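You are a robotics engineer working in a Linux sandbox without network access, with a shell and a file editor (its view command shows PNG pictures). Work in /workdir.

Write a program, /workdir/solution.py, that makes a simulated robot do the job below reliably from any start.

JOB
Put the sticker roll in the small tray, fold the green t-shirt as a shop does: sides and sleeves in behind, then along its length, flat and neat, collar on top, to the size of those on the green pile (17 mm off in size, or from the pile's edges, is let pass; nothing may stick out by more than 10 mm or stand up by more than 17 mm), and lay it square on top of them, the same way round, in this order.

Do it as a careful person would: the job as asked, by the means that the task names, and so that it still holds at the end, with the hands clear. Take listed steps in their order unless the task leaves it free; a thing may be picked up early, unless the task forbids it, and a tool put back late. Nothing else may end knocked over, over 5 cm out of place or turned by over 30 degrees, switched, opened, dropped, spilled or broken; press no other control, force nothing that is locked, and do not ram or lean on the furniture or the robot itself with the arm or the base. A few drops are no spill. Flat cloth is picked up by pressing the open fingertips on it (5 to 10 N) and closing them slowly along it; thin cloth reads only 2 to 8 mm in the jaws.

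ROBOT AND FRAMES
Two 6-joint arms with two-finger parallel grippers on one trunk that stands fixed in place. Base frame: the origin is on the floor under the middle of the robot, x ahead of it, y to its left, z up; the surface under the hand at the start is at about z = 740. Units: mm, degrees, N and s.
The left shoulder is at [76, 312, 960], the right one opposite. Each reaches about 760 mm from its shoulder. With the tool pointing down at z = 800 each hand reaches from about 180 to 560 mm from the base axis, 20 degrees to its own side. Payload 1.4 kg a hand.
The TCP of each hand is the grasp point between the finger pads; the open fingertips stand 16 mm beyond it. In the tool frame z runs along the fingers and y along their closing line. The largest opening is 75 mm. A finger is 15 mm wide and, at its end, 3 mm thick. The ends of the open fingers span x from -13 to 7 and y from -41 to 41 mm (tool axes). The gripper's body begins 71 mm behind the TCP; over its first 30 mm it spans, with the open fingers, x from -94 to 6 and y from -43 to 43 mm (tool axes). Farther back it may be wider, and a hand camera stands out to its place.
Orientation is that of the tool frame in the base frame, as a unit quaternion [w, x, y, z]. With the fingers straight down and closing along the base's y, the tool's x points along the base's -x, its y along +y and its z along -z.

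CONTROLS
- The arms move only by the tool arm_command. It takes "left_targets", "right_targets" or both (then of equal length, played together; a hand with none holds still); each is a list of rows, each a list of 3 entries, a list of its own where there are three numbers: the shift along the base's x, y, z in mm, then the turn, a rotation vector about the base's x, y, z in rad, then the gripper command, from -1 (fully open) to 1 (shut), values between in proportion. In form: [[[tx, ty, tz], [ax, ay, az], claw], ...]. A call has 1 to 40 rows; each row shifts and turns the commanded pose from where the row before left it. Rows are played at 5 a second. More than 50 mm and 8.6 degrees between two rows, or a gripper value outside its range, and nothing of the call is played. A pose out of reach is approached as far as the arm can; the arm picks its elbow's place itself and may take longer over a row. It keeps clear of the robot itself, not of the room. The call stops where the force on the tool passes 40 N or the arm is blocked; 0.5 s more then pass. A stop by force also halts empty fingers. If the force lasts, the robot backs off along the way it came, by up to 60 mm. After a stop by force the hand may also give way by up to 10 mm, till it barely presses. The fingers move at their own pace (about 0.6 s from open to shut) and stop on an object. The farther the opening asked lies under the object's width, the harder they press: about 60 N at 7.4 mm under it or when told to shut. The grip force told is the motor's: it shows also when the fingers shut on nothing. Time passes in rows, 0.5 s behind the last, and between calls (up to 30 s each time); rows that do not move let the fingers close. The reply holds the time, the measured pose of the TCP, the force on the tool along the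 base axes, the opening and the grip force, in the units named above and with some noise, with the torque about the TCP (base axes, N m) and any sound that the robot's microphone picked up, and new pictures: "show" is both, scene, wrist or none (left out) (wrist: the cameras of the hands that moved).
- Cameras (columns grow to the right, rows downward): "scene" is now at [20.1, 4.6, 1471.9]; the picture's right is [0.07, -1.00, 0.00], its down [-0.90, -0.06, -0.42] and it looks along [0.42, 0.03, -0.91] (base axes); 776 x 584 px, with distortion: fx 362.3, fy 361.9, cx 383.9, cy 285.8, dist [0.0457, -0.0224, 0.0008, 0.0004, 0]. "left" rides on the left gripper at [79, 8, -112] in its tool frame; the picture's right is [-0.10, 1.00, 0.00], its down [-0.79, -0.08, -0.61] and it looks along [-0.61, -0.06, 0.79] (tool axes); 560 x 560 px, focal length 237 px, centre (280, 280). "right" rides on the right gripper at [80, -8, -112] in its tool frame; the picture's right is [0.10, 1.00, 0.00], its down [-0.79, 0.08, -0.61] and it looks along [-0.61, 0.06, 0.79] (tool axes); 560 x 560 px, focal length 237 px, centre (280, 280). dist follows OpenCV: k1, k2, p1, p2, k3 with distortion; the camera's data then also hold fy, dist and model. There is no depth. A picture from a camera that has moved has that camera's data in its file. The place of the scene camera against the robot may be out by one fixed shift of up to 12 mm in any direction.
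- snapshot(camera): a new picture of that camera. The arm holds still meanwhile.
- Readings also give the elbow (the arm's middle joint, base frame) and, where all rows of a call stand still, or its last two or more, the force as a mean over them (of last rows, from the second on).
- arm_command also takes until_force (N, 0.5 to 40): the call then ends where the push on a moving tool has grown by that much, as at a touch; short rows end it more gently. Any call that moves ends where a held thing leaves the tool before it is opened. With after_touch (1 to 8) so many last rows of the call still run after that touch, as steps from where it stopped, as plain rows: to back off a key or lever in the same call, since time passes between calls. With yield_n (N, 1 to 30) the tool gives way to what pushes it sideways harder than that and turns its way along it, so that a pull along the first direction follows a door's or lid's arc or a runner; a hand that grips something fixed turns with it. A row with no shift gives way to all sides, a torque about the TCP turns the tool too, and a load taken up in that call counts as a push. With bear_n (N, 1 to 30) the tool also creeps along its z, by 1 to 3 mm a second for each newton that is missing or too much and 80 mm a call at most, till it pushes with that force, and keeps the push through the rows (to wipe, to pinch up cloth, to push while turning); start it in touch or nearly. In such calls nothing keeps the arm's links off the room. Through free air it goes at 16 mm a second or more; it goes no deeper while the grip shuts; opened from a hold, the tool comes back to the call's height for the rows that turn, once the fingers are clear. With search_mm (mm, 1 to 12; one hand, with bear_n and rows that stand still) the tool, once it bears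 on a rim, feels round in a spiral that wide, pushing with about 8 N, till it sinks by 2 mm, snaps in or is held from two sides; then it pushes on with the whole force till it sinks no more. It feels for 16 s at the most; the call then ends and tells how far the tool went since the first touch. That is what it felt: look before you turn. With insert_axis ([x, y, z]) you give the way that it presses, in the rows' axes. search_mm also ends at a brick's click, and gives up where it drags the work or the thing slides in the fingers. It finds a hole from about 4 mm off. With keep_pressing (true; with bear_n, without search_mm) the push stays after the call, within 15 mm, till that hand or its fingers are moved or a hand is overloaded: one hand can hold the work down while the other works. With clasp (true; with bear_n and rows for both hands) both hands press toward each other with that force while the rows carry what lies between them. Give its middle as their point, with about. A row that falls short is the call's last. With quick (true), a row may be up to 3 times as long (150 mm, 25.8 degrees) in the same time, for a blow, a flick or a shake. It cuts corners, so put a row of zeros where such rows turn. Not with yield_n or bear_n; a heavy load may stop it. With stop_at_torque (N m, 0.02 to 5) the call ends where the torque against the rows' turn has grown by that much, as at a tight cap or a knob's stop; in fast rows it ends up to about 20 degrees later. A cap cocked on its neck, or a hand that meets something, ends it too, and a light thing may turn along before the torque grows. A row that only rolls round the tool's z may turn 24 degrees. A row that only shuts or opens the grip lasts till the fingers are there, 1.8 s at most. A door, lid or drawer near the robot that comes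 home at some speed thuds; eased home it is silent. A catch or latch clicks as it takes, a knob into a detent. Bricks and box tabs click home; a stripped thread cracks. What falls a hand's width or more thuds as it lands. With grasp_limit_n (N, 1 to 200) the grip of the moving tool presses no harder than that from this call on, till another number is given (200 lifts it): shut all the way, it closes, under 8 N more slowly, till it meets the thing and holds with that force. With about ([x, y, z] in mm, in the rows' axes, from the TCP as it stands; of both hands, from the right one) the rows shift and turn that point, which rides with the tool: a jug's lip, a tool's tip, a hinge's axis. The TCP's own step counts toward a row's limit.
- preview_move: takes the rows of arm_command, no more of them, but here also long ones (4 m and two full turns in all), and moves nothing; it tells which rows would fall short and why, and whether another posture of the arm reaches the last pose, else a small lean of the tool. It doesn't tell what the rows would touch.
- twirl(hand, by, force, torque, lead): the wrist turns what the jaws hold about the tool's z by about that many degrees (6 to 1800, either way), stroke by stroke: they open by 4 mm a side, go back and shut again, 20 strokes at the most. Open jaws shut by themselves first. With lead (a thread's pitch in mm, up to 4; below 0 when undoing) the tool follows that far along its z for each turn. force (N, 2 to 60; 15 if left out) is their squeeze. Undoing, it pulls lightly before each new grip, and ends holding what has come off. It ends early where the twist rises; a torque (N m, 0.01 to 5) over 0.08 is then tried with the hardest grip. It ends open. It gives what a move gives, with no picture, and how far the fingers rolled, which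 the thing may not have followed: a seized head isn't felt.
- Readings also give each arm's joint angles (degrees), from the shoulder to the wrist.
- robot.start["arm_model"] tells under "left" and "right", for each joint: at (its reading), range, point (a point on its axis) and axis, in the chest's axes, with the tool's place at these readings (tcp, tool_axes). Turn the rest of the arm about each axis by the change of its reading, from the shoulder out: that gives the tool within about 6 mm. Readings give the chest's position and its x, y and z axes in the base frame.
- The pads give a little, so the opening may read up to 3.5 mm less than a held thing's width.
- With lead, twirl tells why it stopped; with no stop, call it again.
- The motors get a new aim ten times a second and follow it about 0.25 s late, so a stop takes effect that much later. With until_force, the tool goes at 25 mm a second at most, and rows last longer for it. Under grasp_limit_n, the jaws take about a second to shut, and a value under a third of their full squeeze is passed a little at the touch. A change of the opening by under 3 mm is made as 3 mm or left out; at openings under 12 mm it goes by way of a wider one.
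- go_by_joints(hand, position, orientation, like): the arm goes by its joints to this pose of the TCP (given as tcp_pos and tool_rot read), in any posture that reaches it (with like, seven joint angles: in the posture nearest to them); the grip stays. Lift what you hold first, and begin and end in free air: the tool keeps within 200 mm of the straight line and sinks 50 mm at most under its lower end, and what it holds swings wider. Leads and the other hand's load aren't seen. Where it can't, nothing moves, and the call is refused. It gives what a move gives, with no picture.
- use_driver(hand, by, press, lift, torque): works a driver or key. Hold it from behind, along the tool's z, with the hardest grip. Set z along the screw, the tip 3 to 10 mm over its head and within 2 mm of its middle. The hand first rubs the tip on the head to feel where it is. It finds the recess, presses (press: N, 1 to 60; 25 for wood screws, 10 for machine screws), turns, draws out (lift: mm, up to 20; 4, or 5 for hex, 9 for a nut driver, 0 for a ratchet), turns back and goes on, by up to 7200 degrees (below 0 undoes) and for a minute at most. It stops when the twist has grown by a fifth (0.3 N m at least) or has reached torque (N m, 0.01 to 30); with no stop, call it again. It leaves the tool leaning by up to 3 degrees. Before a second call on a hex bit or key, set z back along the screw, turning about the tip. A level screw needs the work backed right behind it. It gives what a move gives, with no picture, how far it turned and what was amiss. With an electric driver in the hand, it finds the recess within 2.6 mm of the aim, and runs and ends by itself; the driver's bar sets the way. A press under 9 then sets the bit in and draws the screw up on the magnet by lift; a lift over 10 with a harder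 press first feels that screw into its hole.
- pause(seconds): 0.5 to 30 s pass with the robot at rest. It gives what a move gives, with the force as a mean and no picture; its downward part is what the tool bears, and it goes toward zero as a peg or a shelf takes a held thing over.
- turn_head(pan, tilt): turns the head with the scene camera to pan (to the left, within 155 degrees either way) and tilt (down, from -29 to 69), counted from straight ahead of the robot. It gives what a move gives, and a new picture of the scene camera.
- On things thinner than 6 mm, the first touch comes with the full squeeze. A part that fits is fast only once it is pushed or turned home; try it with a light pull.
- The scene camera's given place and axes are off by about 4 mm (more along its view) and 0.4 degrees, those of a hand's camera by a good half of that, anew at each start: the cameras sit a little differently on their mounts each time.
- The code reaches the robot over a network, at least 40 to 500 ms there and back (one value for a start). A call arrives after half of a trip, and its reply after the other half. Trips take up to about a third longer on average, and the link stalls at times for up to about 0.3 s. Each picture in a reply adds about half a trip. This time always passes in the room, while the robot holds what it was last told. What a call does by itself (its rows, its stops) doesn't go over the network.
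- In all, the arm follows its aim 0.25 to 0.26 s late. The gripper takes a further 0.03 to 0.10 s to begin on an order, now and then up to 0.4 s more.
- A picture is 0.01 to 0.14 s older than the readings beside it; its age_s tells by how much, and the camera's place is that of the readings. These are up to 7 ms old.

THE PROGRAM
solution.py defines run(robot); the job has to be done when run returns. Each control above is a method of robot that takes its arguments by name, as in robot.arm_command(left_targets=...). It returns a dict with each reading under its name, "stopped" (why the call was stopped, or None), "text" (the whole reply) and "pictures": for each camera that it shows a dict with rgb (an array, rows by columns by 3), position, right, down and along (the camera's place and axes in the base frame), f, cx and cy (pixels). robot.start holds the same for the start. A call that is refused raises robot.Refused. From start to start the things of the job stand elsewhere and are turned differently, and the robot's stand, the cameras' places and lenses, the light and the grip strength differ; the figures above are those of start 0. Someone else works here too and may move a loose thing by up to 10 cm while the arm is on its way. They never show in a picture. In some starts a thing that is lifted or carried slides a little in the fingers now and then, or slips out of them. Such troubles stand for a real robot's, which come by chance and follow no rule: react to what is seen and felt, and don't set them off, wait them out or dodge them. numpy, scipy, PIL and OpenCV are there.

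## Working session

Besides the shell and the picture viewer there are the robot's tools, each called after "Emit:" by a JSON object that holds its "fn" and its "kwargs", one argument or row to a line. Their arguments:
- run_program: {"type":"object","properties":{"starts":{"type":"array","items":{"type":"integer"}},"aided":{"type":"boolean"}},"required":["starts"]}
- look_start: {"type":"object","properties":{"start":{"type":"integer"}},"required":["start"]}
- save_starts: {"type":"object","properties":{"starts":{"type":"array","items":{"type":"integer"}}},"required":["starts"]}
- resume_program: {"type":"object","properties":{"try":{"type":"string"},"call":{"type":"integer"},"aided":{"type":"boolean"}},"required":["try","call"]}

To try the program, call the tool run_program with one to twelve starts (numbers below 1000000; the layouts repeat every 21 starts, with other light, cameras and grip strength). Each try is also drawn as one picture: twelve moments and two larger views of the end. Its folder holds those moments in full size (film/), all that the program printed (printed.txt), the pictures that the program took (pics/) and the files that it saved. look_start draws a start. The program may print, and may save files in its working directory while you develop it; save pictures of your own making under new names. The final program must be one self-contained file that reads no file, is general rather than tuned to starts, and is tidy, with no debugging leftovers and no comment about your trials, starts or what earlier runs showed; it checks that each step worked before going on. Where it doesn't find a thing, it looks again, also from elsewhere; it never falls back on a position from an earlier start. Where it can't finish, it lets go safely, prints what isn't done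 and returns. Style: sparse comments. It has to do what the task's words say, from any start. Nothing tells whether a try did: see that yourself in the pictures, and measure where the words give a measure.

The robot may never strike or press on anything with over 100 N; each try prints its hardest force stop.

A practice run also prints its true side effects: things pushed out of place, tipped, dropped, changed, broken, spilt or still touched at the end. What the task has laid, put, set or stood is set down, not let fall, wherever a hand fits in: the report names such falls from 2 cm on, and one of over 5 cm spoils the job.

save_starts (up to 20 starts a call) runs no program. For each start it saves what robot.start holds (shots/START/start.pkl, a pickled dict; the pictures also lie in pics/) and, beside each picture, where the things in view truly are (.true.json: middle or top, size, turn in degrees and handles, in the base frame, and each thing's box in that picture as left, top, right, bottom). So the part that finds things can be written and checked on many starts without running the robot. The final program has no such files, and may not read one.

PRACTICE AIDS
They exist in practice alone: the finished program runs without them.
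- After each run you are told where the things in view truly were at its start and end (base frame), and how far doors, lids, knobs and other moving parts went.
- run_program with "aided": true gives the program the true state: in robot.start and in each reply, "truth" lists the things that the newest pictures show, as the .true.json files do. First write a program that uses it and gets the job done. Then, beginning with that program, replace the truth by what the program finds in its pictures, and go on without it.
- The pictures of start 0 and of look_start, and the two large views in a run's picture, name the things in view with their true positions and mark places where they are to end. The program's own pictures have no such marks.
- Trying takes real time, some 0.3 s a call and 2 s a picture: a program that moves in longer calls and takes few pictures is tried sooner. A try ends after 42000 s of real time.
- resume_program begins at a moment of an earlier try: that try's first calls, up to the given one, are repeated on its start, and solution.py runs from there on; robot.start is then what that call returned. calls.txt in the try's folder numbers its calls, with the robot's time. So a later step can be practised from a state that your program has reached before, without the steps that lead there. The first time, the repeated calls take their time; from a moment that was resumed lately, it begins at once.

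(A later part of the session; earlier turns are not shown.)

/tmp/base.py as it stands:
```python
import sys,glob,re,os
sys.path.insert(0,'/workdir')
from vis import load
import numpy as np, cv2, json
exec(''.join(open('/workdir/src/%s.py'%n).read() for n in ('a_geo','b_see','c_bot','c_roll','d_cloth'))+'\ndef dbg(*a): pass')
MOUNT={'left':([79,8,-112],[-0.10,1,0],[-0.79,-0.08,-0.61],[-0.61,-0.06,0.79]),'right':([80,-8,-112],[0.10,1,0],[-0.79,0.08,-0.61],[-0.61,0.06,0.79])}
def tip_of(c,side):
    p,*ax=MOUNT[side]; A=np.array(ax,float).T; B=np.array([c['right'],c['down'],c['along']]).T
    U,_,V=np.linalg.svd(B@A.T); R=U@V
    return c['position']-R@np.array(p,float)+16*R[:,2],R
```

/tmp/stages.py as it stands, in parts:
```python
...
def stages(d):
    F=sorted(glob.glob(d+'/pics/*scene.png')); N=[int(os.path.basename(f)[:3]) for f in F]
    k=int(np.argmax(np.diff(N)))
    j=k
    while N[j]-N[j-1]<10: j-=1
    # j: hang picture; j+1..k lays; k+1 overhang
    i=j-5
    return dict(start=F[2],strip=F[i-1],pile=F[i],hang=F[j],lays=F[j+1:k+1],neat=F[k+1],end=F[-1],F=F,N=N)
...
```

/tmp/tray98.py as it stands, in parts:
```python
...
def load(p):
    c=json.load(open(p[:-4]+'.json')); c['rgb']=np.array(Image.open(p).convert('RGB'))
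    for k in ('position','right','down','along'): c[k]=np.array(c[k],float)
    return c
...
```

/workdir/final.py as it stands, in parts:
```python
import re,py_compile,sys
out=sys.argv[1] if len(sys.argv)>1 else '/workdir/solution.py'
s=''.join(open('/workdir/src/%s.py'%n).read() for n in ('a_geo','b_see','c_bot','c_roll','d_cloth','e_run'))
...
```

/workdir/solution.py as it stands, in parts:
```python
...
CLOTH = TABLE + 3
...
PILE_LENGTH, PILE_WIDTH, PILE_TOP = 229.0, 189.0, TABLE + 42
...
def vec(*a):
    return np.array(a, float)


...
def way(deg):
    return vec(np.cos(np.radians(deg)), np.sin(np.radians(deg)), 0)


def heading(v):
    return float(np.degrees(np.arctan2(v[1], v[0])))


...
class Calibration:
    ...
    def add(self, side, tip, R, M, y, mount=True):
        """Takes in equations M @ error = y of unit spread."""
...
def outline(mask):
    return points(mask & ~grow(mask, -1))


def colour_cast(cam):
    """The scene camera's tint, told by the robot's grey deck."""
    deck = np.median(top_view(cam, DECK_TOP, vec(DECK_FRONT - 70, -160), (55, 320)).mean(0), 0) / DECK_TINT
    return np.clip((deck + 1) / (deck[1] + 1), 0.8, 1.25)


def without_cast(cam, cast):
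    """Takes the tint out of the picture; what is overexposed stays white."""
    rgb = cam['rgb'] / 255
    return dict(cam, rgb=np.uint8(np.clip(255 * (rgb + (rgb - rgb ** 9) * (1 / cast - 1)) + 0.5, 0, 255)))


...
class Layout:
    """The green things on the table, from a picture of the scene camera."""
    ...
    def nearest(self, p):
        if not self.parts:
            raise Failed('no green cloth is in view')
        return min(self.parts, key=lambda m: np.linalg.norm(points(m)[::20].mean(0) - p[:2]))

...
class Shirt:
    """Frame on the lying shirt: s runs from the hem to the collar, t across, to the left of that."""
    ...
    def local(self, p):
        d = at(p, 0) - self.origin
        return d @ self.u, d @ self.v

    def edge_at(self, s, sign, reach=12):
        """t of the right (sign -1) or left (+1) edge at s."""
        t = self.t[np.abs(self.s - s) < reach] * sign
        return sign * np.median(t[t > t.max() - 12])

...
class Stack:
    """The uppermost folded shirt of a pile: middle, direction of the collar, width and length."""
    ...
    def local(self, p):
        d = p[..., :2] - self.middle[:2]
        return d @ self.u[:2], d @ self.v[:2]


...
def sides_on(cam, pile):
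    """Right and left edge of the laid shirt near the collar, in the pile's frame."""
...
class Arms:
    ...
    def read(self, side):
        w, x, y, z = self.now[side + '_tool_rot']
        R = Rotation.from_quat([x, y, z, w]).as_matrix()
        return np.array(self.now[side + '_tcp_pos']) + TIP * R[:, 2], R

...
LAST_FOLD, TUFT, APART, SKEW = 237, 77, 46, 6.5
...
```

View /tmp/a.png

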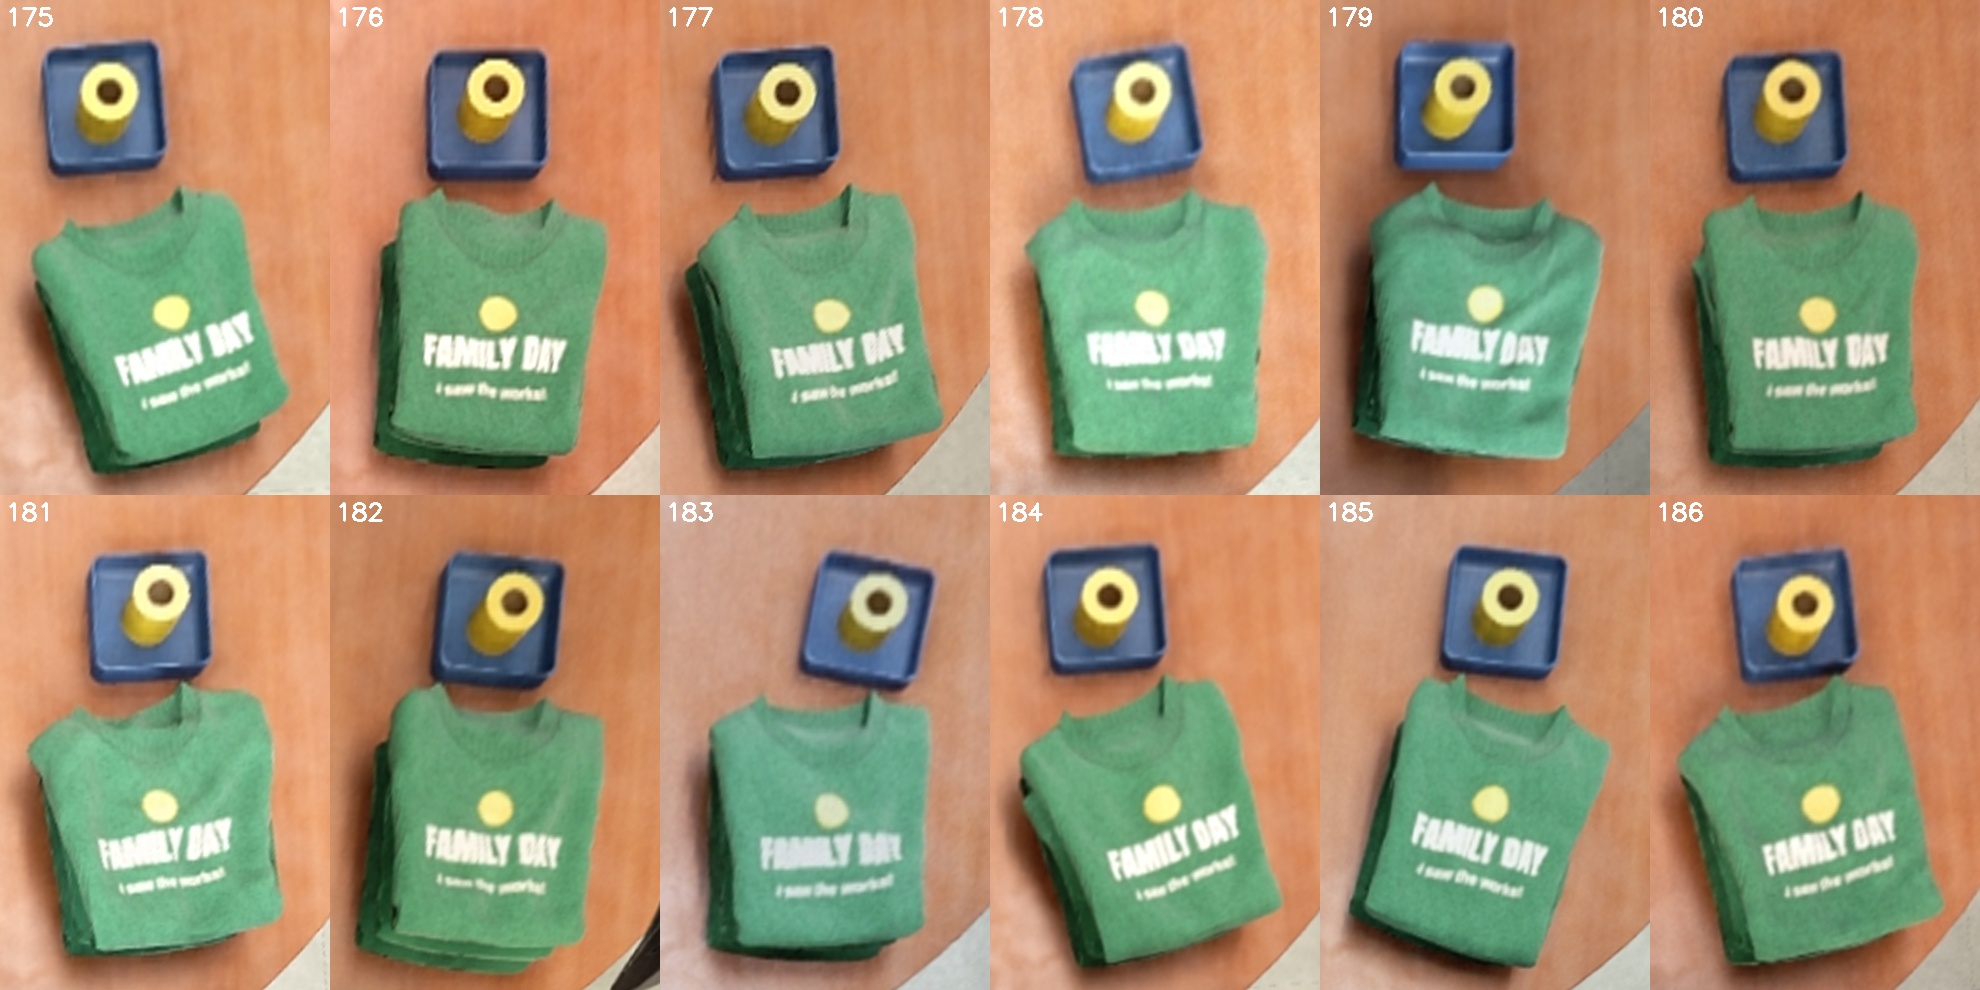

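```bash
cd /workdir && ls runs/058_start181 runs/058_start181/film | head -40; sed -n 130,185p runs/058_start181/calls.txt | cut -c1-260; grep -n "LAST_FOLD, TUFT\|^FIRST_FOLD" /tmp/solution_v1[2-5].py; ls runs/058_start181/pics | tr '\n' ' ' | tail -c 1500
```

```text
runs/058_start181:
calls.txt
film
film.png
pics
printed.txt
solution.py

runs/058_start181/film:
00_0s.png
01_27s.png
02_62s.png
03_100s.png
04_132s.png
05_148s.png
06_180s.png
07_239s.png
08_315s.png
09_380s.png
10_393s.png
11_406s.png
130 163.0 s arm_command
131 163.2 s preview_move
132 164.7 s arm_command
133 164.8 s preview_move
134 166.1 s arm_command
135 166.7 s preview_move
136 167.9 s arm_command
137 168.5 s preview_move
138 169.6 s arm_command
139 170.6 s arm_command
140 171.9 s arm_command
141 180.1 s arm_command
142 181.6 s arm_command
143 181.8 s preview_move
144 183.0 s arm_command
145 184.3 s arm_command
146 184.5 s preview_move
147 185.6 s arm_command
148 186.7 s arm_command
149 187.9 s arm_command
150 191.2 s arm_command
151 192.7 s arm_command
152 192.9 s preview_move
153 194.1 s arm_command
154 195.4 s arm_command
155 195.6 s preview_move
156 196.6 s arm_command
157 197.7 s arm_command
158 198.9 s arm_command
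159 202.8 s arm_command
160 204.4 s arm_command
161 204.6 s preview_move
162 207.3 s arm_command
163 207.7 s preview_move
164 211.5 s arm_command
165 211.9 s preview_move
166 215.7 s arm_command
167 216.6 s preview_move
168 220.1 s arm_command
169 220.3 s preview_move
170 221.7 s arm_command
171 222.1 s preview_move
172 226.2 s arm_command
173 227.0 s preview_move
174 228.1 s arm_command
175 229.4 s arm_command
176 230.5 s arm_command
177 230.7 s preview_move
178 233.0 s arm_command
179 233.2 s preview_move
180 234.4 s arm_command
181 234.7 s preview_move
182 238.9 s arm_command
183 239.1 s preview_move
184 242.9 s arm_command
185 243.1 s preview_move
/tmp/solution_v12.py:984:FIRST_FOLD, SECOND_FOLD = (93, 95), (173, 188)
/tmp/solution_v12.py:1116:LAST_FOLD, TUFT, APART, SKEW = 230, 77, 46, 6.5
/tmp/solution_v13.py:984:FIRST_FOLD, SECOND_FOLD = (93, 95), (173, 188)
/tmp/solution_v13.py:1116:LAST_FOLD, TUFT, APART, SKEW = 235, 77, 46, 6.5
/tmp/solution_v14.py:995:FIRST_FOLD, SECOND_FOLD = (94, 99), (175, 196)
/tmp/solution_v14.py:1127:LAST_FOLD, TUFT, APART, SKEW = 235, 77, 46, 6.5
/tmp/solution_v15.py:1016:FIRST_FOLD, SECOND_FOLD = (94, 96), (176, 191)
/tmp/solution_v15.py:1148:LAST_FOLD, TUFT, APART, SKEW = 237, 77, 46, 6.5
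08_left.png 013_left.json 013_left.png 023_left.json 023_left.png 032_scene.json 032_scene.png 034_right.json 034_right.png 037_right.json 037_right.png 041_right.json 041_right.png 050_right.json 050_right.png 054_right.json 054_right.png 064_scene.json 064_scene.png 065_scene.json 065_scene.png 069_left.json 069_left.png 069_right.json 069_right.png 069_scene.json 069_scene.png 071_left.json 071_left.png 071_right.json 071_right.png 071_scene.json 071_scene.png 093_scene.json 093_scene.png 097_left.json 097_left.png 097_right.json 097_right.png 097_scene.json 097_scene.png 099_left.json 099_left.png 099_right.json 099_right.png 099_scene.json 099_scene.png 120_scene.json 120_scene.png 121_scene.json 121_scene.png 123_right.json 123_right.png 123_scene.json 123_scene.png 133_scene.json 133_scene.png 134_scene.json 134_scene.png 135_scene.json 135_scene.png 139_left.json 139_left.png 139_right.json 139_right.png 139_scene.json 139_scene.png 141_left.json 141_left.png 141_right.json 141_right.png 141_scene.json 141_scene.png 151_left.json 151_left.png 151_right.json 151_right.png 151_scene.json 151_scene.png 153_left.json 153_left.png 153_right.json 153_right.png 153_scene.json 153_scene.png 182_scene.json 182_scene.png 186_scene.json 186_scene.png 192_scene.json 192_scene.png 284_scene.json 284_scene.png 321_scene.json 321_scene.png 322_scene.json 322_scene.png 324_right.json 324_right.png 324_scene.json 324_scene.png 333_scene.json 333_scene.png 334_scene.json 334_scene.png 
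```

```bash
cd /workdir && python3 /tmp/wstat.py 053 054 055 056 2>/dev/null; python3 /tmp/stages.py 058:178 058:181 058:179 057:169 058:182 058:180 2>/dev/null
```

```text
/workdir/runs/053_start103 ValueError('zero-size array to reduction operation maximum which has no identity')
/workdir/runs/053_start104 ValueError('zero-size array to reduction operation maximum which has no identity')
053_108 one  strip [378, 420, 437, 443, 296] spot 86/338 lay [] end [158, 166, 168, 168] b [-3, -14, -18, 0] dL -17 dW -17
/workdir/runs/053_start109 ValueError('zero-size array to reduction operation maximum which has no identity')
/workdir/runs/053_start111 ValueError('zero-size array to reduction operation maximum which has no identity')
/workdir/runs/053_start112 ValueError('zero-size array to reduction operation maximum which has no identity')
/workdir/runs/053_start114 ValueError('zero-size array to reduction operation maximum which has no identity')
/workdir/runs/053_start119 Failed('an edge of the cloth does not show')
/workdir/runs/053_start75 ValueError('zero-size array to reduction operation maximum which has no identity')
/workdir/runs/053_start94 ValueError('zero-size array to reduction operation maximum which has no identity')
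/workdir/runs/053_start98 Failed('an edge of the cloth does not show')
/workdir/runs/053_start99 ValueError('zero-size array to reduction operation maximum which has no identity')
054_127 one ([256, 254, 252], 88, 10) strip [170, 164, 162, 161, 171] spot 77/87 lay [177] end [153, 157, 170, 178] b [1, -3, -8, 0] dL -2 dW -7
054_128 one ([260, 256, 255], 92, 7) strip [180, 173, 168, 167, 176] spot 81/90 lay [190] end [168, 172, 183, 189] b [-5, -11, -9, 11] dL -15 dW 2
054_129 one ([258, 252, 254], 91, 8) strip [172, 167, 167, 172, 181] spot 85/89 lay [196, 192] end [160, 168, 179, 189] b [-7, -4, -1, 2] dL -10 dW 0
054_130 one ([255, 251, 253], 92, 8) strip [161, 158, 157, 158, 169] spot 76/87 lay [179, 185] end [156, 154, 162, 179] b [-4, 3, 1, -7] dL -1 dW -6
054_131 one ([251, 245, 246], 89, 11) strip [173, 164, 164, 168, 173] spot 80/90 lay [183, 205] end [162, 161, 176, 179] b [-6, 1, -4, -4] dL -4 dW -8
054_132 one ([258, 254, 255], 92, 11) strip [167, 166, 166, 169, 178] spot 82/90 lay [180, 187] end [182, 167, 179, 189] b [2, -2, -3, 7] dL 0 dW 4
054_133 one ([259, 259, 259], 90, 9) strip [158, 161, 164, 166, 167] spot 80/87 lay [182] end [163, 170, 173, 179] b [-7, -2, -6, -3] dL -9 dW -8
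054_134 one ([254, 250, 252], 88, 8) strip [169, 170, 170, 169, 170] spot 81/90 lay [187, 188] end [165, 168, 180, 186] b [-5, 4, 5, -5] dL -1 dW 0
054_135 one ([251, 248, 250], 88, 11) strip [171, 168, 167, 165, 173] spot 78/88 lay [183] end [159, 165, 175, 181] b [1, -5, -14, 8] dL -4 dW -6
054_136 one ([254, 250, 249], 88, 7) strip [176, 170, 165, 162, 170] spot 83/80 lay [188] end [167, 170, 180, 184] b [1, -3, -1, 3] dL -2 dW 1
054_137 one ([254, 254, 254], 96, 10) strip [174, 172, 172, 169, 177] spot 90/82 lay [192] end [163, 170, 178, 188] b [-10, -2, -6, 6] dL -11 dW 0
054_138 one ([258, 257, 256], 94, 10) strip [171, 169, 167, 168, 173] spot 83/86 lay [194, 195] end [164, 169, 179, 185] b [-9, -9, -4, 5] dL -18 dW 0
055_139 one ([255, 256, 255], 91, 9) strip [171, 170, 170, 173, 181] spot 90/85 lay [193, 201] end [165, 173, 193, 196] b [3, 3, -4, 15] dL 5 dW 11
055_140 one ([257, 254, 255], 90, 9) strip [170, 164, 162, 162, 177] spot 88/79 lay [189, 190] end [161, 164, 174, 184] b [-1, -8, -4, 1] dL -9 dW -3
055_141 one ([258, 256, 257], 91, 9) strip [173, 161, 157, 159, 167] spot 82/81 lay [185, 182] end [158, 158, 180, 177] b [1, 0, -4, 0] dL 1 dW -3
055_142 one ([253, 249, 251], 88, 9) strip [169, 162, 157, 157, 161] spot 74/84 lay [166, 168] end [151, 152, 158, 165] b [-3, 6, -10, -9] dL 2 dW -19
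055_143 one ([252, 250, 251], 90, 9) strip [166, 164, 165, 166, 170] spot 80/88 lay [181] end [161, 164, 174, 176] b [-1, -4, -6, -4] dL -4 dW -10
055_144 one ([256, 253, 252], 91, 7) strip [173, 164, 164, 162, 170] spot 80/84 lay [173, 182] end [158, 159, 168, 166] b [-1, 3, -5, 7] dL 2 dW 2
055_145 one ([258, 256, 254], 90, 11) strip [167, 163, 160, 157, 162] spot 75/84 lay [197] end [157, 155, 161, 171] b [10, 4, -8, 2] dL 14 dW -5
055_146 one ([255, 256, 257], 92, 12) strip [172, 167, 165, 165, 172] spot 82/84 lay [179] end [158, 160, 168, 181] b [1, -8, -9, 5] dL -7 dW -4
055_147 one ([251, 250, 251], 89, 10) strip [175, 170, 167, 167, 172] spot 81/87 lay [178, 182] end [163, 168, 176, 184] b [3, 0, -8, 5] dL 2 dW -3
055_148 one ([253, 251, 252], 90, 9) strip [174, 174, 172, 171, 175] spot 86/85 lay [180, 181] end [167, 167, 172, 178] b [1, -5, -4, -4] dL -4 dW -8
055_149 one ([259, 257, 256], 91, 9) strip [167, 160, 157, 158, 170] spot 78/86 lay [168] end [150, 156, 166, 177] b [-2, -4, -14, 4] dL -5 dW -9
055_150 one ([256, 254, 255], 89, 8) strip [171, 167, 172, 170, 170] spot 82/89 lay [209] end [166, 182, 196, 194] b [3, -3, 10, 3] dL 0 dW 13
056_151 one ([254, 252, 254], 96, 8) strip [163, 159, 159, 160, 164] spot 80/83 lay [177] end [149, 156, 168, 177] b [4, -6, -7, -1] dL -2 dW -8
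056_152 one ([256, 256, 255], 98, 10) strip [179, 181, 182, 187, 200] spot 95/96 lay [230] end [176, 188, 209, 218] b [-2, -3, 19, 17] dL -5 dW 35
056_153 one ([255, 253, 254], 95, 9) strip [172, 170, 169, 173, 186] spot 88/89 lay [198] end [160, 165, 178, 188] b [-1, -5, -3, 5] dL -5 dW 1
056_154 one ([255, 253, 254], 90, 10) strip [169, 169, 170, 173, 181] spot 82/95 lay [189] end [169, 170, 182, 193] b [-1, -3, -3, 9] dL -3 dW 5
056_155 one ([256, 257, 261], 99, 9) strip [174, 175, 178, 173, 179] spot 93/81 lay [196, 198] end [171, 177, 184, 188] b [10, -1, 4, -3] dL 8 dW 0
056_156 one ([257, 258, 260], 98, 10) strip [171, 170, 171, 175, 184] spot 90/88 lay [197, 199] end [166, 170, 186, 191] b [0, -2, -3, 7] dL -1 dW 3
056_157 one ([254, 255, 256], 97, 7) strip [170, 169, 171, 172, 184] spot 86/88 lay [206] end [167, 170, 189, 190] b [-2, 5, 11, -3] dL 3 dW 7
056_158 one ([257, 257, 259], 98, 10) strip [175, 171, 175, 178, 191] spot 90/94 lay [219] end [172, 180, 189, 187] b [1, -2, 3, 7] dL 0 dW 9
056_159 one ([260, 256, 257], 91, 12) strip [170, 174, 172, 172, 180] spot 84/90 lay [203] end [169, 177, 185, 195] b [1, 1, 11, -4] dL 1 dW 6
056_160 one ([255, 257, 259], 98, 10) strip [172, 171, 174, 181, 194] spot 96/90 lay [223, 218] end [170, 181, 192, 194] b [5, 1, 2, 12] dL 6 dW 14
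056_161 one ([249, 244, 253], 89, 11) strip [177, 172, 173, 174, 182] spot 79/97 lay [201] end [165, 170, 186, 192] b [-2, -10, 0, 8] dL -12 dW 7
056_162 one ([249, 249, 251], 93, 11) strip [171, 167, 167, 170, 181] spot 83/90 lay [194, 202] end [160, 169, 182, 190] b [3, -5, -3, 8] dL -1 dW 4
178 [166, 168, 169, 167, 187] 432 pile [ 417. -269.  778.] 9 strip 3 [array([-94., 121.]), array([-107.,  111.])]
181 [175, 174, 174, 175, 183] 437 pile [ 429. -256.  778.] 7 strip 9 [array([-103.,  119.]), array([-107.,  114.])]
179 [175, 173, 174, 175, 183] 431 pile [ 434. -258.  778.] -5 strip 8 [array([-94., 114.]), array([-103.,  110.])]
169 [172, 172, 173, 173, 181] 434 pile [ 420. -271.  778.] 8 strip 9 [array([-91., 109.]), array([-102.,  103.])]
182 [172, 167, 167, 170, 184] 443 pile [ 442. -313.  778.] -6 strip 11 [array([-93.,  83.])]
180 [171, 166, 167, 168, 176] 440 pile [ 439. -261.  778.] 7 strip 10 [array([-100.,   93.])]
```

View /tmp/a.png

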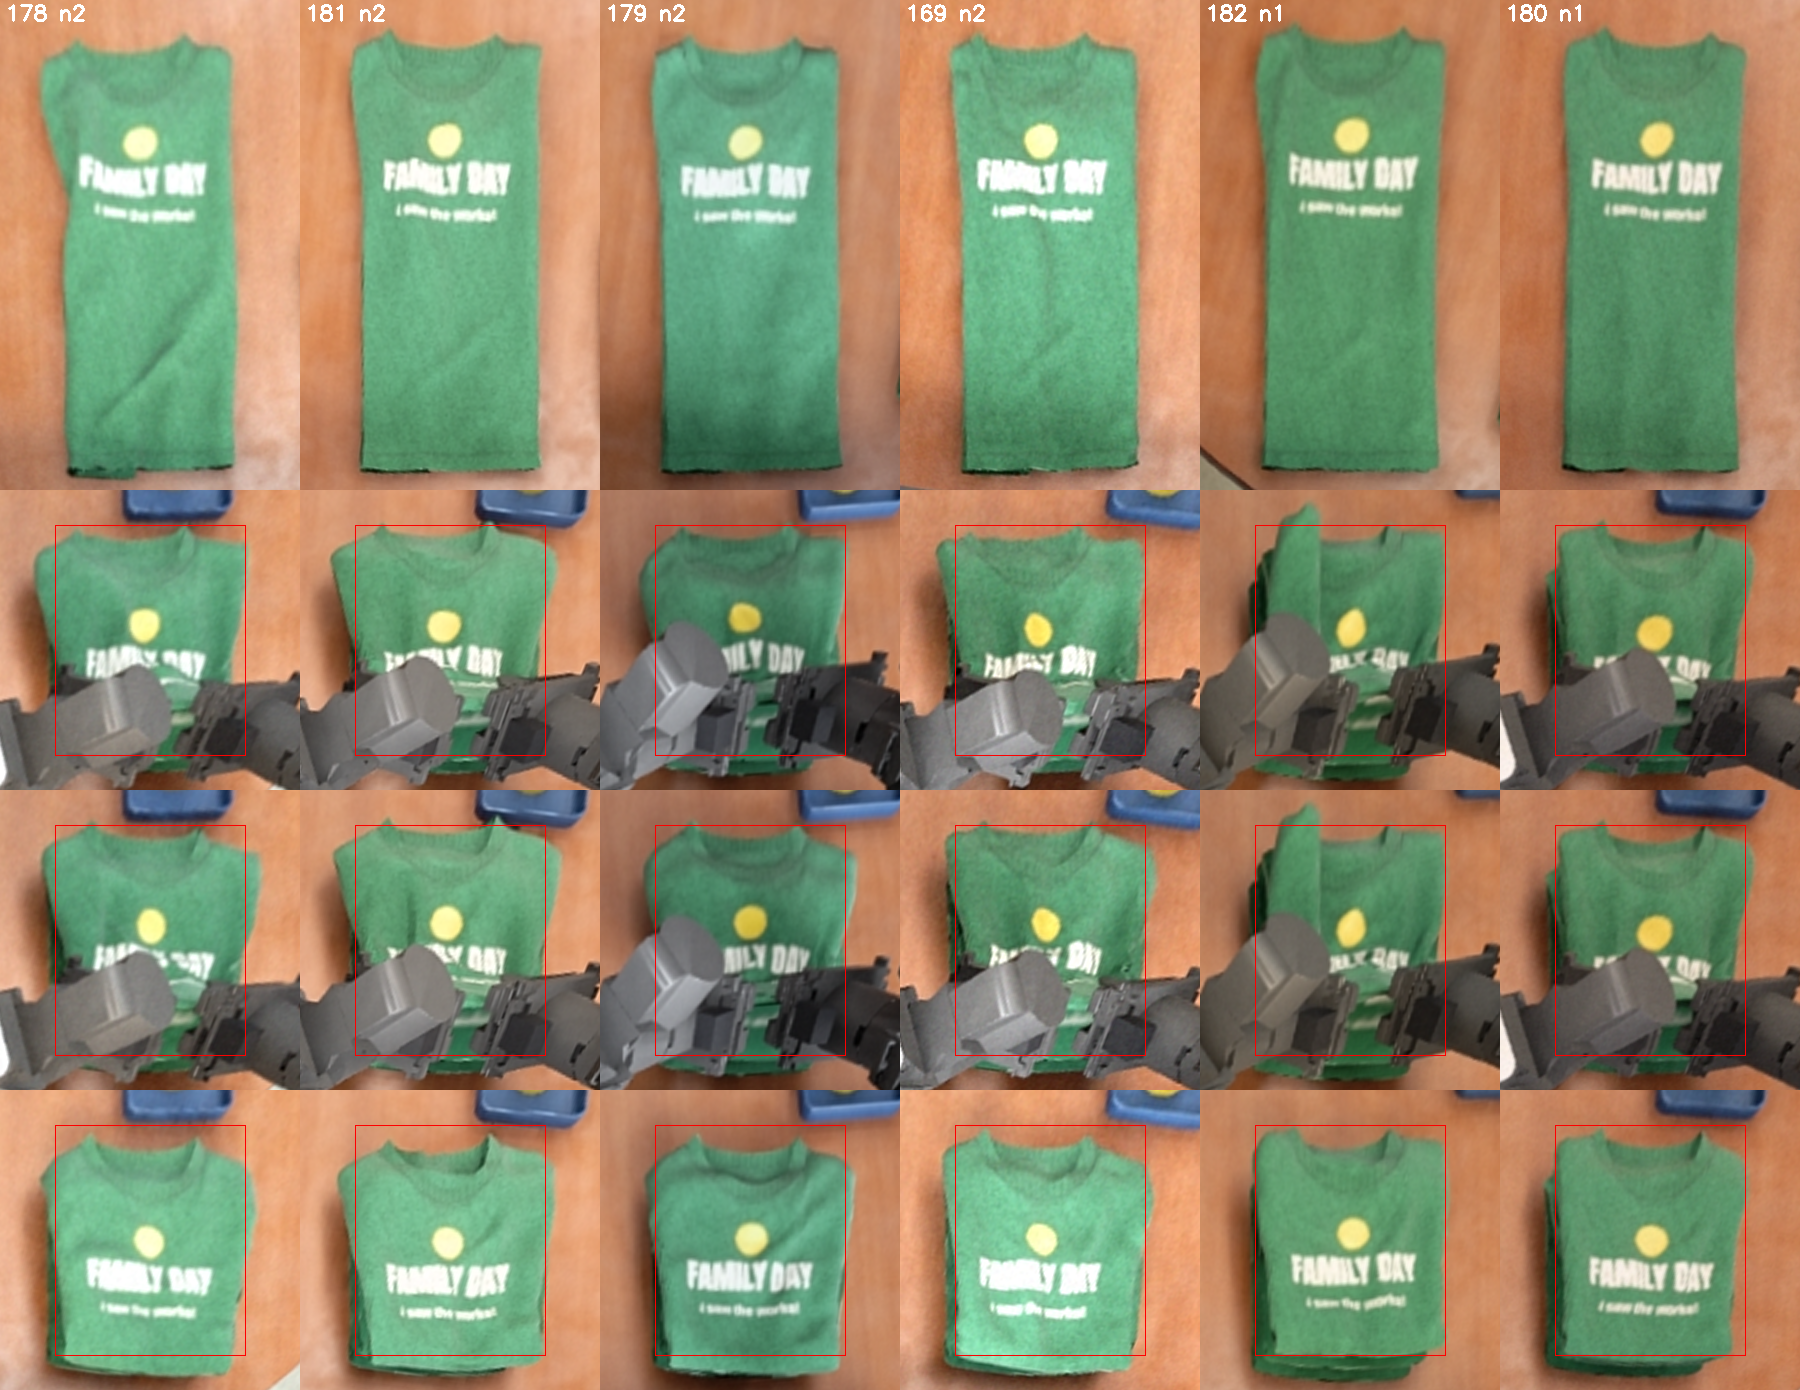

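```bash
cd /workdir && cat > /tmp/flare.py <<'E'
__name__='x'
exec(open('/tmp/stages.py').read())
import pickle,re
out=[]
for r in ('049','050','051','054','055','056','057','058'):
  for d in sorted(glob.glob('/workdir/runs/%s_start*'%r)):
    try:
        src=open(d+'/solution.py').read()
        m=re.search(r'LAST_FOLD, TUFT, APART, SKEW = (.*)',src); par=eval(m.group(1)); LF=par[0]
        S=stages(d)
        def ld(f):
            c=load(f); return without_cast(c,cast)
        cast=colour_cast(load(S['pile']))
        pile=Stack(ld(S['pile']),vec(410,-270,0))
        L=Layout(ld(S['strip']),CLOTH+5); strip=Shirt(L,L.nearest(vec(450,50)),way(8))
        top=Stack(ld(S['neat']),pile.middle,794)
        s,t=pile.local(outline(top.mask))
        b=vec(-s.min(), s.max(), -t.min(), t.max()) - vec(PILE_LENGTH, PILE_LENGTH, PILE_WIDTH, PILE_WIDTH) / 2 - vec(10,-6,5,0)
        ws=[np.ptp(t[np.abs(s-k)<4])-5 for k in (-95,-40,20,75)]
        sp=strip.local(strip.spot)
        R=[sp[1]-strip.edge_at(k,-1) for k in (30,120,210,300,380)]; Lf=[strip.edge_at(k,1)-sp[1] for k in (30,120,210,300,380)]
        es=pile.local(top.spot)
        out.append(dict(d=d[-12:],par=par,LF=LF,length=strip.length,spot=sp,R=R,L=Lf,b=b,ws=ws,es=es,smin=s.min(),smax=s.max(),tmin=t.min(),tmax=t.max(),
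            lay=[np.ptp(sides_on(ld(f),pile)) for f in S['lays']],turn=heading(pile.u),sh=heading(strip.u),pile=pile.middle))
    except Exception as e: print(d,repr(e)[:60])
pickle.dump(out,open('/tmp/flare.pkl','wb'))
for o in out:
    w=np.add(o['R'],o['L'])
    print(o['d'],o['par'],'len %d spot %d grip-spot %d | fold-spot %d spot-collar %d | w %s lay %s end %s dL %d dW %d'%(o['length'],o['spot'][0],o['spot'][0]-o['length']+o['LF'],o['es'][0]-o['smin'],o['smax']-o['es'][0],w.astype(int),np.int0(o['lay']) if hasattr(np,'int0') else np.intp(o['lay']),np.intp(o['ws']),o['b'][:2].sum(),o['b'][2:].sum()))
E
python3 /tmp/flare.py 2>/dev/null
```

```text
/workdir/runs/049_start109 ValueError('attempt to get argmax of an empty sequence')
/workdir/runs/050_start109 IndexError('list index out of range')
/workdir/runs/051_start109 IndexError('list index out of range')
054_start127 (230, 77, 46, 6.5) len 430 spot 330 grip-spot 129 | fold-spot 126 spot-collar 104 | w [170 164 162 161 171] lay [178] end [153 157 170 178] dL -2 dW -7
054_start128 (230, 77, 46, 6.5) len 429 spot 327 grip-spot 128 | fold-spot 119 spot-collar 98 | w [180 172 168 167 176] lay [190] end [168 171 182 189] dL -15 dW 2
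054_start129 (230, 77, 46, 6.5) len 440 spot 335 grip-spot 124 | fold-spot 115 spot-collar 107 | w [172 167 168 172 181] lay [196 192] end [160 168 180 189] dL -10 dW 1
054_start130 (230, 77, 46, 6.5) len 438 spot 331 grip-spot 122 | fold-spot 119 spot-collar 112 | w [161 158 157 158 169] lay [179 185] end [156 154 162 179] dL -1 dW -6
054_start131 (230, 77, 46, 6.5) len 437 spot 331 grip-spot 123 | fold-spot 116 spot-collar 112 | w [173 164 164 168 173] lay [183 205] end [162 161 175 179] dL -4 dW -8
054_start132 (230, 77, 46, 6.5) len 435 spot 334 grip-spot 129 | fold-spot 129 spot-collar 104 | w [167 166 166 168 178] lay [180 187] end [182 167 179 189] dL 0 dW 4
054_start133 (230, 77, 46, 6.5) len 444 spot 334 grip-spot 119 | fold-spot 111 spot-collar 112 | w [158 161 164 166 167] lay [182] end [163 170 173 179] dL -9 dW -8
054_start134 (230, 77, 46, 6.5) len 442 spot 331 grip-spot 118 | fold-spot 109 spot-collar 122 | w [169 170 170 169 169] lay [186 189] end [164 168 180 186] dL -1 dW 0
054_start135 (230, 77, 46, 6.5) len 433 spot 329 grip-spot 125 | fold-spot 122 spot-collar 106 | w [170 168 167 165 173] lay [184] end [159 165 175 181] dL -4 dW -6
054_start136 (230, 77, 46, 6.5) len 439 spot 334 grip-spot 125 | fold-spot 125 spot-collar 105 | w [176 170 165 162 170] lay [188] end [167 170 180 184] dL -2 dW 1
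054_start137 (230, 77, 46, 6.5) len 432 spot 327 grip-spot 124 | fold-spot 118 spot-collar 103 | w [174 173 172 169 177] lay [192] end [164 170 179 189] dL -11 dW 0
054_start138 (230, 77, 46, 6.5) len 437 spot 334 grip-spot 126 | fold-spot 119 spot-collar 95 | w [170 169 167 168 173] lay [194 195] end [164 169 179 185] dL -18 dW 0
055_start139 (235, 77, 46, 6.5) len 435 spot 329 grip-spot 128 | fold-spot 125 spot-collar 112 | w [171 170 170 173 181] lay [193 201] end [165 173 193 196] dL 4 dW 11
055_start140 (235, 77, 46, 6.5) len 432 spot 326 grip-spot 128 | fold-spot 124 spot-collar 98 | w [170 164 162 162 177] lay [189 190] end [161 165 174 184] dL -9 dW -3
055_start141 (235, 77, 46, 6.5) len 438 spot 331 grip-spot 128 | fold-spot 124 spot-collar 109 | w [173 161 157 159 167] lay [185 182] end [158 158 180 177] dL 1 dW -3
055_start142 (235, 77, 46, 6.5) len 436 spot 326 grip-spot 125 | fold-spot 124 spot-collar 111 | w [169 162 157 157 161] lay [166 168] end [151 152 158 165] dL 3 dW -19
055_start143 (235, 77, 46, 6.5) len 436 spot 330 grip-spot 129 | fold-spot 122 spot-collar 105 | w [166 164 165 167 170] lay [181] end [161 164 174 176] dL -4 dW -9
055_start144 (235, 77, 46, 6.5) len 431 spot 328 grip-spot 132 | fold-spot 127 spot-collar 107 | w [173 164 164 162 170] lay [173 182] end [158 159 168 166] dL 2 dW 2
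055_start145 (235, 77, 46, 6.5) len 436 spot 328 grip-spot 126 | fold-spot 135 spot-collar 116 | w [168 163 160 158 162] lay [198] end [158 155 163 171] dL 18 dW -5
055_start146 (235, 77, 46, 6.5) len 438 spot 333 grip-spot 129 | fold-spot 132 spot-collar 93 | w [172 167 165 165 172] lay [179] end [158 160 168 181] dL -7 dW -4
055_start147 (235, 77, 46, 6.5) len 432 spot 329 grip-spot 131 | fold-spot 129 spot-collar 105 | w [175 169 167 166 172] lay [178 182] end [162 168 176 184] dL 2 dW -3
055_start148 (235, 77, 46, 6.5) len 438 spot 329 grip-spot 125 | fold-spot 121 spot-collar 106 | w [174 174 172 171 175] lay [180 181] end [167 167 172 178] dL -4 dW -8
055_start149 (235, 77, 46, 6.5) len 439 spot 331 grip-spot 127 | fold-spot 126 spot-collar 100 | w [167 160 157 157 170] lay [168] end [150 156 165 177] dL -6 dW -9
055_start150 (235, 77, 46, 6.5) len 438 spot 344 grip-spot 141 | fold-spot 123 spot-collar 109 | w [171 166 172 170 170] lay [209] end [166 182 196 193] dL 0 dW 13
056_start151 (235, 77, 46, 6.5) len 430 spot 327 grip-spot 132 | fold-spot 129 spot-collar 100 | w [162 159 159 160 164] lay [177] end [148 156 168 177] dL -2 dW -8
056_start152 (235, 77, 46, 6.5) len 433 spot 325 grip-spot 126 | fold-spot 117 spot-collar 110 | w [179 181 182 187 200] lay [230] end [176 188 209 217] dL -4 dW 35
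056_start153 (235, 77, 46, 6.5) len 438 spot 331 grip-spot 128 | fold-spot 126 spot-collar 100 | w [172 170 169 173 186] lay [198] end [160 165 178 188] dL -5 dW 2
056_start154 (235, 77, 46, 6.5) len 441 spot 333 grip-spot 127 | fold-spot 114 spot-collar 114 | w [169 169 170 173 181] lay [189] end [169 170 182 193] dL -3 dW 5
056_start155 (235, 77, 46, 6.5) len 441 spot 334 grip-spot 127 | fold-spot 137 spot-collar 104 | w [175 175 177 173 179] lay [196 197] end [171 177 184 188] dL 8 dW 0
056_start156 (235, 77, 46, 6.5) len 439 spot 331 grip-spot 127 | fold-spot 121 spot-collar 109 | w [171 170 170 174 184] lay [197 199] end [166 170 185 190] dL -1 dW 3
056_start157 (235, 77, 46, 6.5) len 434 spot 331 grip-spot 131 | fold-spot 127 spot-collar 109 | w [170 169 171 172 185] lay [206] end [167 170 189 192] dL 3 dW 7
056_start158 (235, 77, 46, 6.5) len 431 spot 329 grip-spot 133 | fold-spot 124 spot-collar 107 | w [175 171 175 178 191] lay [219] end [172 180 189 187] dL 0 dW 9
056_start159 (235, 77, 46, 6.5) len 448 spot 335 grip-spot 122 | fold-spot 112 spot-collar 122 | w [170 174 172 171 179] lay [203] end [169 177 185 195] dL 2 dW 6
056_start160 (235, 77, 46, 6.5) len 437 spot 332 grip-spot 129 | fold-spot 130 spot-collar 108 | w [172 171 174 181 194] lay [223 218] end [170 180 192 194] dL 5 dW 14
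056_start161 (235, 77, 46, 6.5) len 435 spot 337 grip-spot 136 | fold-spot 125 spot-collar 94 | w [177 172 173 174 182] lay [200] end [165 170 186 192] dL -12 dW 7
056_start162 (235, 77, 46, 6.5) len 432 spot 328 grip-spot 130 | fold-spot 127 spot-collar 103 | w [170 167 167 170 181] lay [195 202] end [160 169 182 190] dL -1 dW 3
057_start163 (237, 77, 46, 6.5) len 435 spot 328 grip-spot 130 | fold-spot 129 spot-collar 105 | w [182 174 173 173 179] lay [190] end [171 170 183 188] dL 1 dW 3
057_start164 (237, 77, 46, 6.5) len 442 spot 334 grip-spot 129 | fold-spot 124 spot-collar 110 | w [177 167 165 165 169] lay [192] end [160 167 179 178] dL 1 dW -3
057_start165 (237, 77, 46, 6.5) len 435 spot 330 grip-spot 132 | fold-spot 129 spot-collar 105 | w [172 168 170 172 181] lay [197] end [166 169 183 189] dL 2 dW 1
057_start166 (237, 77, 46, 6.5) len 439 spot 328 grip-spot 126 | fold-spot 124 spot-collar 110 | w [165 165 163 166 176] lay [189 193] end [168 167 181 192] dL 1 dW 4
057_start167 (237, 77, 46, 6.5) len 443 spot 333 grip-spot 126 | fold-spot 124 spot-collar 108 | w [168 167 170 173 185] lay [189 185] end [169 164 179 184] dL 0 dW -1
057_start168 (237, 77, 46, 6.5) len 429 spot 325 grip-spot 132 | fold-spot 121 spot-collar 100 | w [176 170 169 167 175] lay [198 201] end [163 167 181 187] dL -10 dW 0
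057_start169 (237, 77, 46, 6.5) len 434 spot 329 grip-spot 132 | fold-spot 134 spot-collar 105 | w [172 172 173 173 181] lay [201 205] end [174 179 195 196] dL 7 dW 14
057_start170 (237, 77, 46, 6.5) len 435 spot 333 grip-spot 134 | fold-spot 125 spot-collar 102 | w [173 170 169 170 178] lay [191] end [164 169 173 180] dL -4 dW -6
057_start171 (237, 77, 46, 6.5) len 433 spot 329 grip-spot 132 | fold-spot 132 spot-collar 102 | w [169 166 164 170 183] lay [190 192] end [167 169 182 188] dL 2 dW 2
057_start172 (237, 77, 46, 6.5) len 434 spot 329 grip-spot 132 | fold-spot 121 spot-collar 106 | w [162 158 161 163 173] lay [192 196] end [154 165 184 189] dL -4 dW 3
057_start173 (237, 77, 46, 6.5) len 435 spot 329 grip-spot 131 | fold-spot 124 spot-collar 108 | w [172 170 168 171 179] lay [197] end [161 165 178 182] dL 0 dW -5
057_start174 (237, 77, 46, 6.5) len 433 spot 335 grip-spot 139 | fold-spot 131 spot-collar 103 | w [166 164 164 170 180] lay [198] end [160 164 179 171] dL 2 dW -7
058_start175 (237, 77, 46, 6.5) len 438 spot 334 grip-spot 132 | fold-spot 122 spot-collar 107 | w [171 166 163 161 167] lay [173 177] end [157 159 173 183] dL -2 dW -2
058_start176 (237, 77, 46, 6.5) len 443 spot 333 grip-spot 127 | fold-spot 124 spot-collar 109 | w [167 168 166 166 171] lay [183 178] end [163 163 176 180] dL 1 dW -4
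058_start177 (237, 77, 46, 6.5) len 437 spot 328 grip-spot 127 | fold-spot 123 spot-collar 111 | w [178 173 171 168 173] lay [180] end [168 166 170 182] dL 2 dW -4
058_start178 (237, 77, 46, 6.5) len 431 spot 326 grip-spot 131 | fold-spot 133 spot-collar 104 | w [166 167 169 167 187] lay [215 218] end [163 177 200 191] dL 4 dW 16
058_start179 (237, 77, 46, 6.5) len 431 spot 327 grip-spot 133 | fold-spot 136 spot-collar 101 | w [175 173 174 175 183] lay [208 214] end [166 176 195 186] dL 4 dW 8
058_start180 (237, 77, 46, 6.5) len 439 spot 330 grip-spot 127 | fold-spot 122 spot-collar 108 | w [171 167 167 169 176] lay [193] end [159 162 174 182] dL -2 dW -3
058_start181 (237, 77, 46, 6.5) len 437 spot 329 grip-spot 129 | fold-spot 127 spot-collar 101 | w [174 174 174 175 183] lay [222 221] end [167 179 200 201] dL -4 dW 21
058_start182 (237, 77, 46, 6.5) len 443 spot 334 grip-spot 128 | fold-spot 123 spot-collar 103 | w [172 167 167 170 184] lay [176] end [163 168 180 183] dL -5 dW -3
058_start183 (237, 77, 46, 6.5) len 432 spot 327 grip-spot 132 | fold-spot 118 spot-collar 102 | w [169 173 171 170 176] lay [192 196] end [165 166 178 189] dL -12 dW 0
058_start184 (237, 77, 46, 6.5) len 432 spot 332 grip-spot 137 | fold-spot 127 spot-collar 105 | w [173 170 169 169 171] lay [184] end [159 162 175 189] dL 0 dW 2
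058_start185 (237, 77, 46, 6.5) len 433 spot 329 grip-spot 132 | fold-spot 132 spot-collar 101 | w [178 169 165 162 169] lay [178 187] end [159 161 174 182] dL 1 dW -6
058_start186 (237, 77, 46, 6.5) len 433 spot 328 grip-spot 131 | fold-spot 130 spot-collar 106 | w [175 176 174 172 178] lay [194 203] end [168 172 184 195] dL 4 dW 7
```

```bash
cd /workdir && cat > /tmp/reg.py <<'E'
import pickle,numpy as np,itertools
O=[o for o in pickle.load(open('/tmp/flare.pkl','rb')) if '145' not in o['d']]
f={}
w=np.array([np.add(o['R'],o['L']) for o in O])
for i,k in enumerate((30,120,210,300,380)): f['w%d'%k]=w[:,i]
f['LF']=np.array([o['LF'] for o in O],float); f['len']=np.array([o['length'] for o in O])
f['s']=f['len']-f['LF']
f['turn']=np.array([o['turn'] for o in O]); f['sh']=np.array([o['sh'] for o in O])
f['R300']=np.array([o['R'][3] for o in O])
f['px']=np.array([o['pile'][0] for o in O])
Y=dict(dW=np.array([o['b'][2:].sum() for o in O]),dL=np.array([o['b'][:2].sum() for o in O]),lay=np.array([o['lay'][0] for o in O]),e20=np.array([o['ws'][2] for o in O]),e95=np.array([o['ws'][0] for o in O]))
for y,v in Y.items():
    print(y,v.mean().round(1),v.std().round(1))
    for n in (1,2,3):
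        res=[]
        for c in itertools.combinations(f,n):
            X=np.c_[np.array([f[k]-f[k].mean() for k in c]).T,np.ones(len(v))]
            b=np.linalg.lstsq(X,v,rcond=None)[0]; res.append(((v-X@b).std().round(2),c,b.round(2).tolist()))
        for r in sorted(res)[:3]: print('   ',r)
for r in ('054','055','056','057','058'):
    m=np.array([o['d'].startswith(r) for o in O]); print(r,w[m].mean(0).round(),w[m].std(0).round(1),Y['dW'][m].mean().round(1),Y['dW'][m].std().round(1))
import matplotlib; matplotlib.use('Agg'); import matplotlib.pyplot as plt
fig,a=plt.subplots(1,3,figsize=(16,5))
for ax,k in zip(a,('w210','w300','s')):
    ax.scatter(f[k],Y['dW'],c=f['s'] if k!='s' else f['w300'],cmap='jet'); ax.set_xlabel(k); ax.grid()
plt.savefig('/tmp/a.png')
E
python3 /tmp/reg.py
```

```text
dW 1.1 8.7
    (np.float64(6.05), ('w300',), [1.11, 1.13])
    (np.float64(6.05), ('w380',), [0.86, 1.13])
    (np.float64(6.3), ('w210',), [1.2, 1.13])
    (np.float64(5.61), ('w210', 'w380'), [0.63, 0.55, 1.13])
    (np.float64(5.79), ('w120', 'w380'), [0.46, 0.69, 1.13])
    (np.float64(5.81), ('w300', 'w380'), [0.59, 0.46, 1.13])
    (np.float64(5.54), ('w210', 'w380', 'len'), [0.65, 0.54, -0.21, 1.13])
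    (np.float64(5.56), ('w210', 'w380', 's'), [0.64, 0.53, -0.15, 1.13])
    (np.float64(5.56), ('w210', 'w380', 'sh'), [0.66, 0.56, -0.43, 1.13])
dL -2.1 5.7
    (np.float64(5.15), ('LF',), [0.91, -2.1])
    (np.float64(5.57), ('R300',), [0.2, -2.1])
    (np.float64(5.58), ('s',), [-0.18, -2.1])
    (np.float64(5.08), ('LF', 'sh'), [0.94, -0.5, -2.1])
    (np.float64(5.09), ('LF', 'px'), [0.92, 0.04, -2.1])
    (np.float64(5.12), ('LF', 'turn'), [0.93, 0.08, -2.1])
    (np.float64(4.98), ('LF', 'len', 'sh'), [0.98, 0.26, -0.75, -2.1])
    (np.float64(4.98), ('LF', 's', 'sh'), [1.24, 0.26, -0.75, -2.1])
    (np.float64(4.98), ('LF', 'sh', 'px'), [0.97, -0.61, 0.06, -2.1])
lay 191.4 13.2
    (np.float64(8.05), ('w300',), [1.83, 191.41])
    (np.float64(8.15), ('w380',), [1.42, 191.41])
    (np.float64(9.19), ('w210',), [1.87, 191.41])
    (np.float64(7.55), ('w300', 'R300'), [1.36, 0.76, 191.41])
    (np.float64(7.57), ('w210', 'w380'), [0.84, 1.01, 191.41])
    (np.float64(7.62), ('w300', 'w380'), [1.03, 0.72, 191.41])
    (np.float64(7.3), ('w120', 'w210', 'w380'), [-1.08, 1.84, 0.91, 191.41])
    (np.float64(7.34), ('w300', 'w380', 'R300'), [0.89, 0.52, 0.59, 191.41])
    (np.float64(7.39), ('w210', 'w380', 'R300'), [0.69, 0.83, 0.5, 191.41])
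e20 180.5 9.3
    (np.float64(6.12), ('w300',), [1.23, 180.52])
    (np.float64(6.38), ('w380',), [0.93, 180.52])
    (np.float64(6.54), ('w210',), [1.31, 180.52])
    (np.float64(5.74), ('w300', 'R300'), [0.87, 0.58, 180.52])
    (np.float64(5.83), ('w210', 'w380'), [0.73, 0.57, 180.52])
    (np.float64(5.96), ('w300', 'w380'), [0.81, 0.38, 180.52])
    (np.float64(5.65), ('w210', 'w380', 'R300'), [0.6, 0.42, 0.43, 180.52])
    (np.float64(5.66), ('w300', 'sh', 'R300'), [0.95, -0.58, 0.54, 180.52])
    (np.float64(5.67), ('w300', 's', 'R300'), [0.88, -0.18, 0.54, 180.52])
e95 164.0 6.1
    (np.float64(4.06), ('w210',), [0.91, 163.98])
    (np.float64(4.19), ('w300',), [0.79, 163.98])
    (np.float64(4.39), ('w120',), [0.93, 163.98])
    (np.float64(3.95), ('w120', 'w300'), [0.46, 0.51, 163.98])
    (np.float64(3.96), ('w210', 's'), [0.93, 0.17, 163.98])
    (np.float64(3.98), ('w210', 'w300'), [0.59, 0.32, 163.98])
    (np.float64(3.85), ('w120', 'w300', 's'), [0.49, 0.51, 0.18, 163.98])
    (np.float64(3.85), ('w210', 'w380', 's'), [0.75, 0.19, 0.2, 163.98])
    (np.float64(3.88), ('w120', 'w300', 'LF'), [0.47, 0.53, -0.3, 163.98])
054 [171. 167. 166. 167. 174.] [5.8 4.3 3.7 3.8 3.9] -2.3 4.7
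055 [171. 166. 165. 165. 172.] [2.8 4.2 5.4 5.3 4.9] -3.1 9.1
056 [172. 171. 172. 174. 184.] [4.1 5.  5.5 6.3 8.7] 7.3 10.0
057 [172. 168. 168. 170. 179.] [5.5 4.  3.6 3.2 4.3] 0.6 5.8
058 [173. 171. 170. 169. 177.] [3.8 3.2 3.5 4.2 6.2] 2.8 8.6Traceback (most recent call last):
  File "/tmp/reg.py", line 22, in <module>
    import matplotlib; matplotlib.use('Agg'); import matplotlib.pyplot as plt
    ^^^^^^^^^^^^^^^^^
ModuleNotFoundError: No module named 'matplotlib'
```

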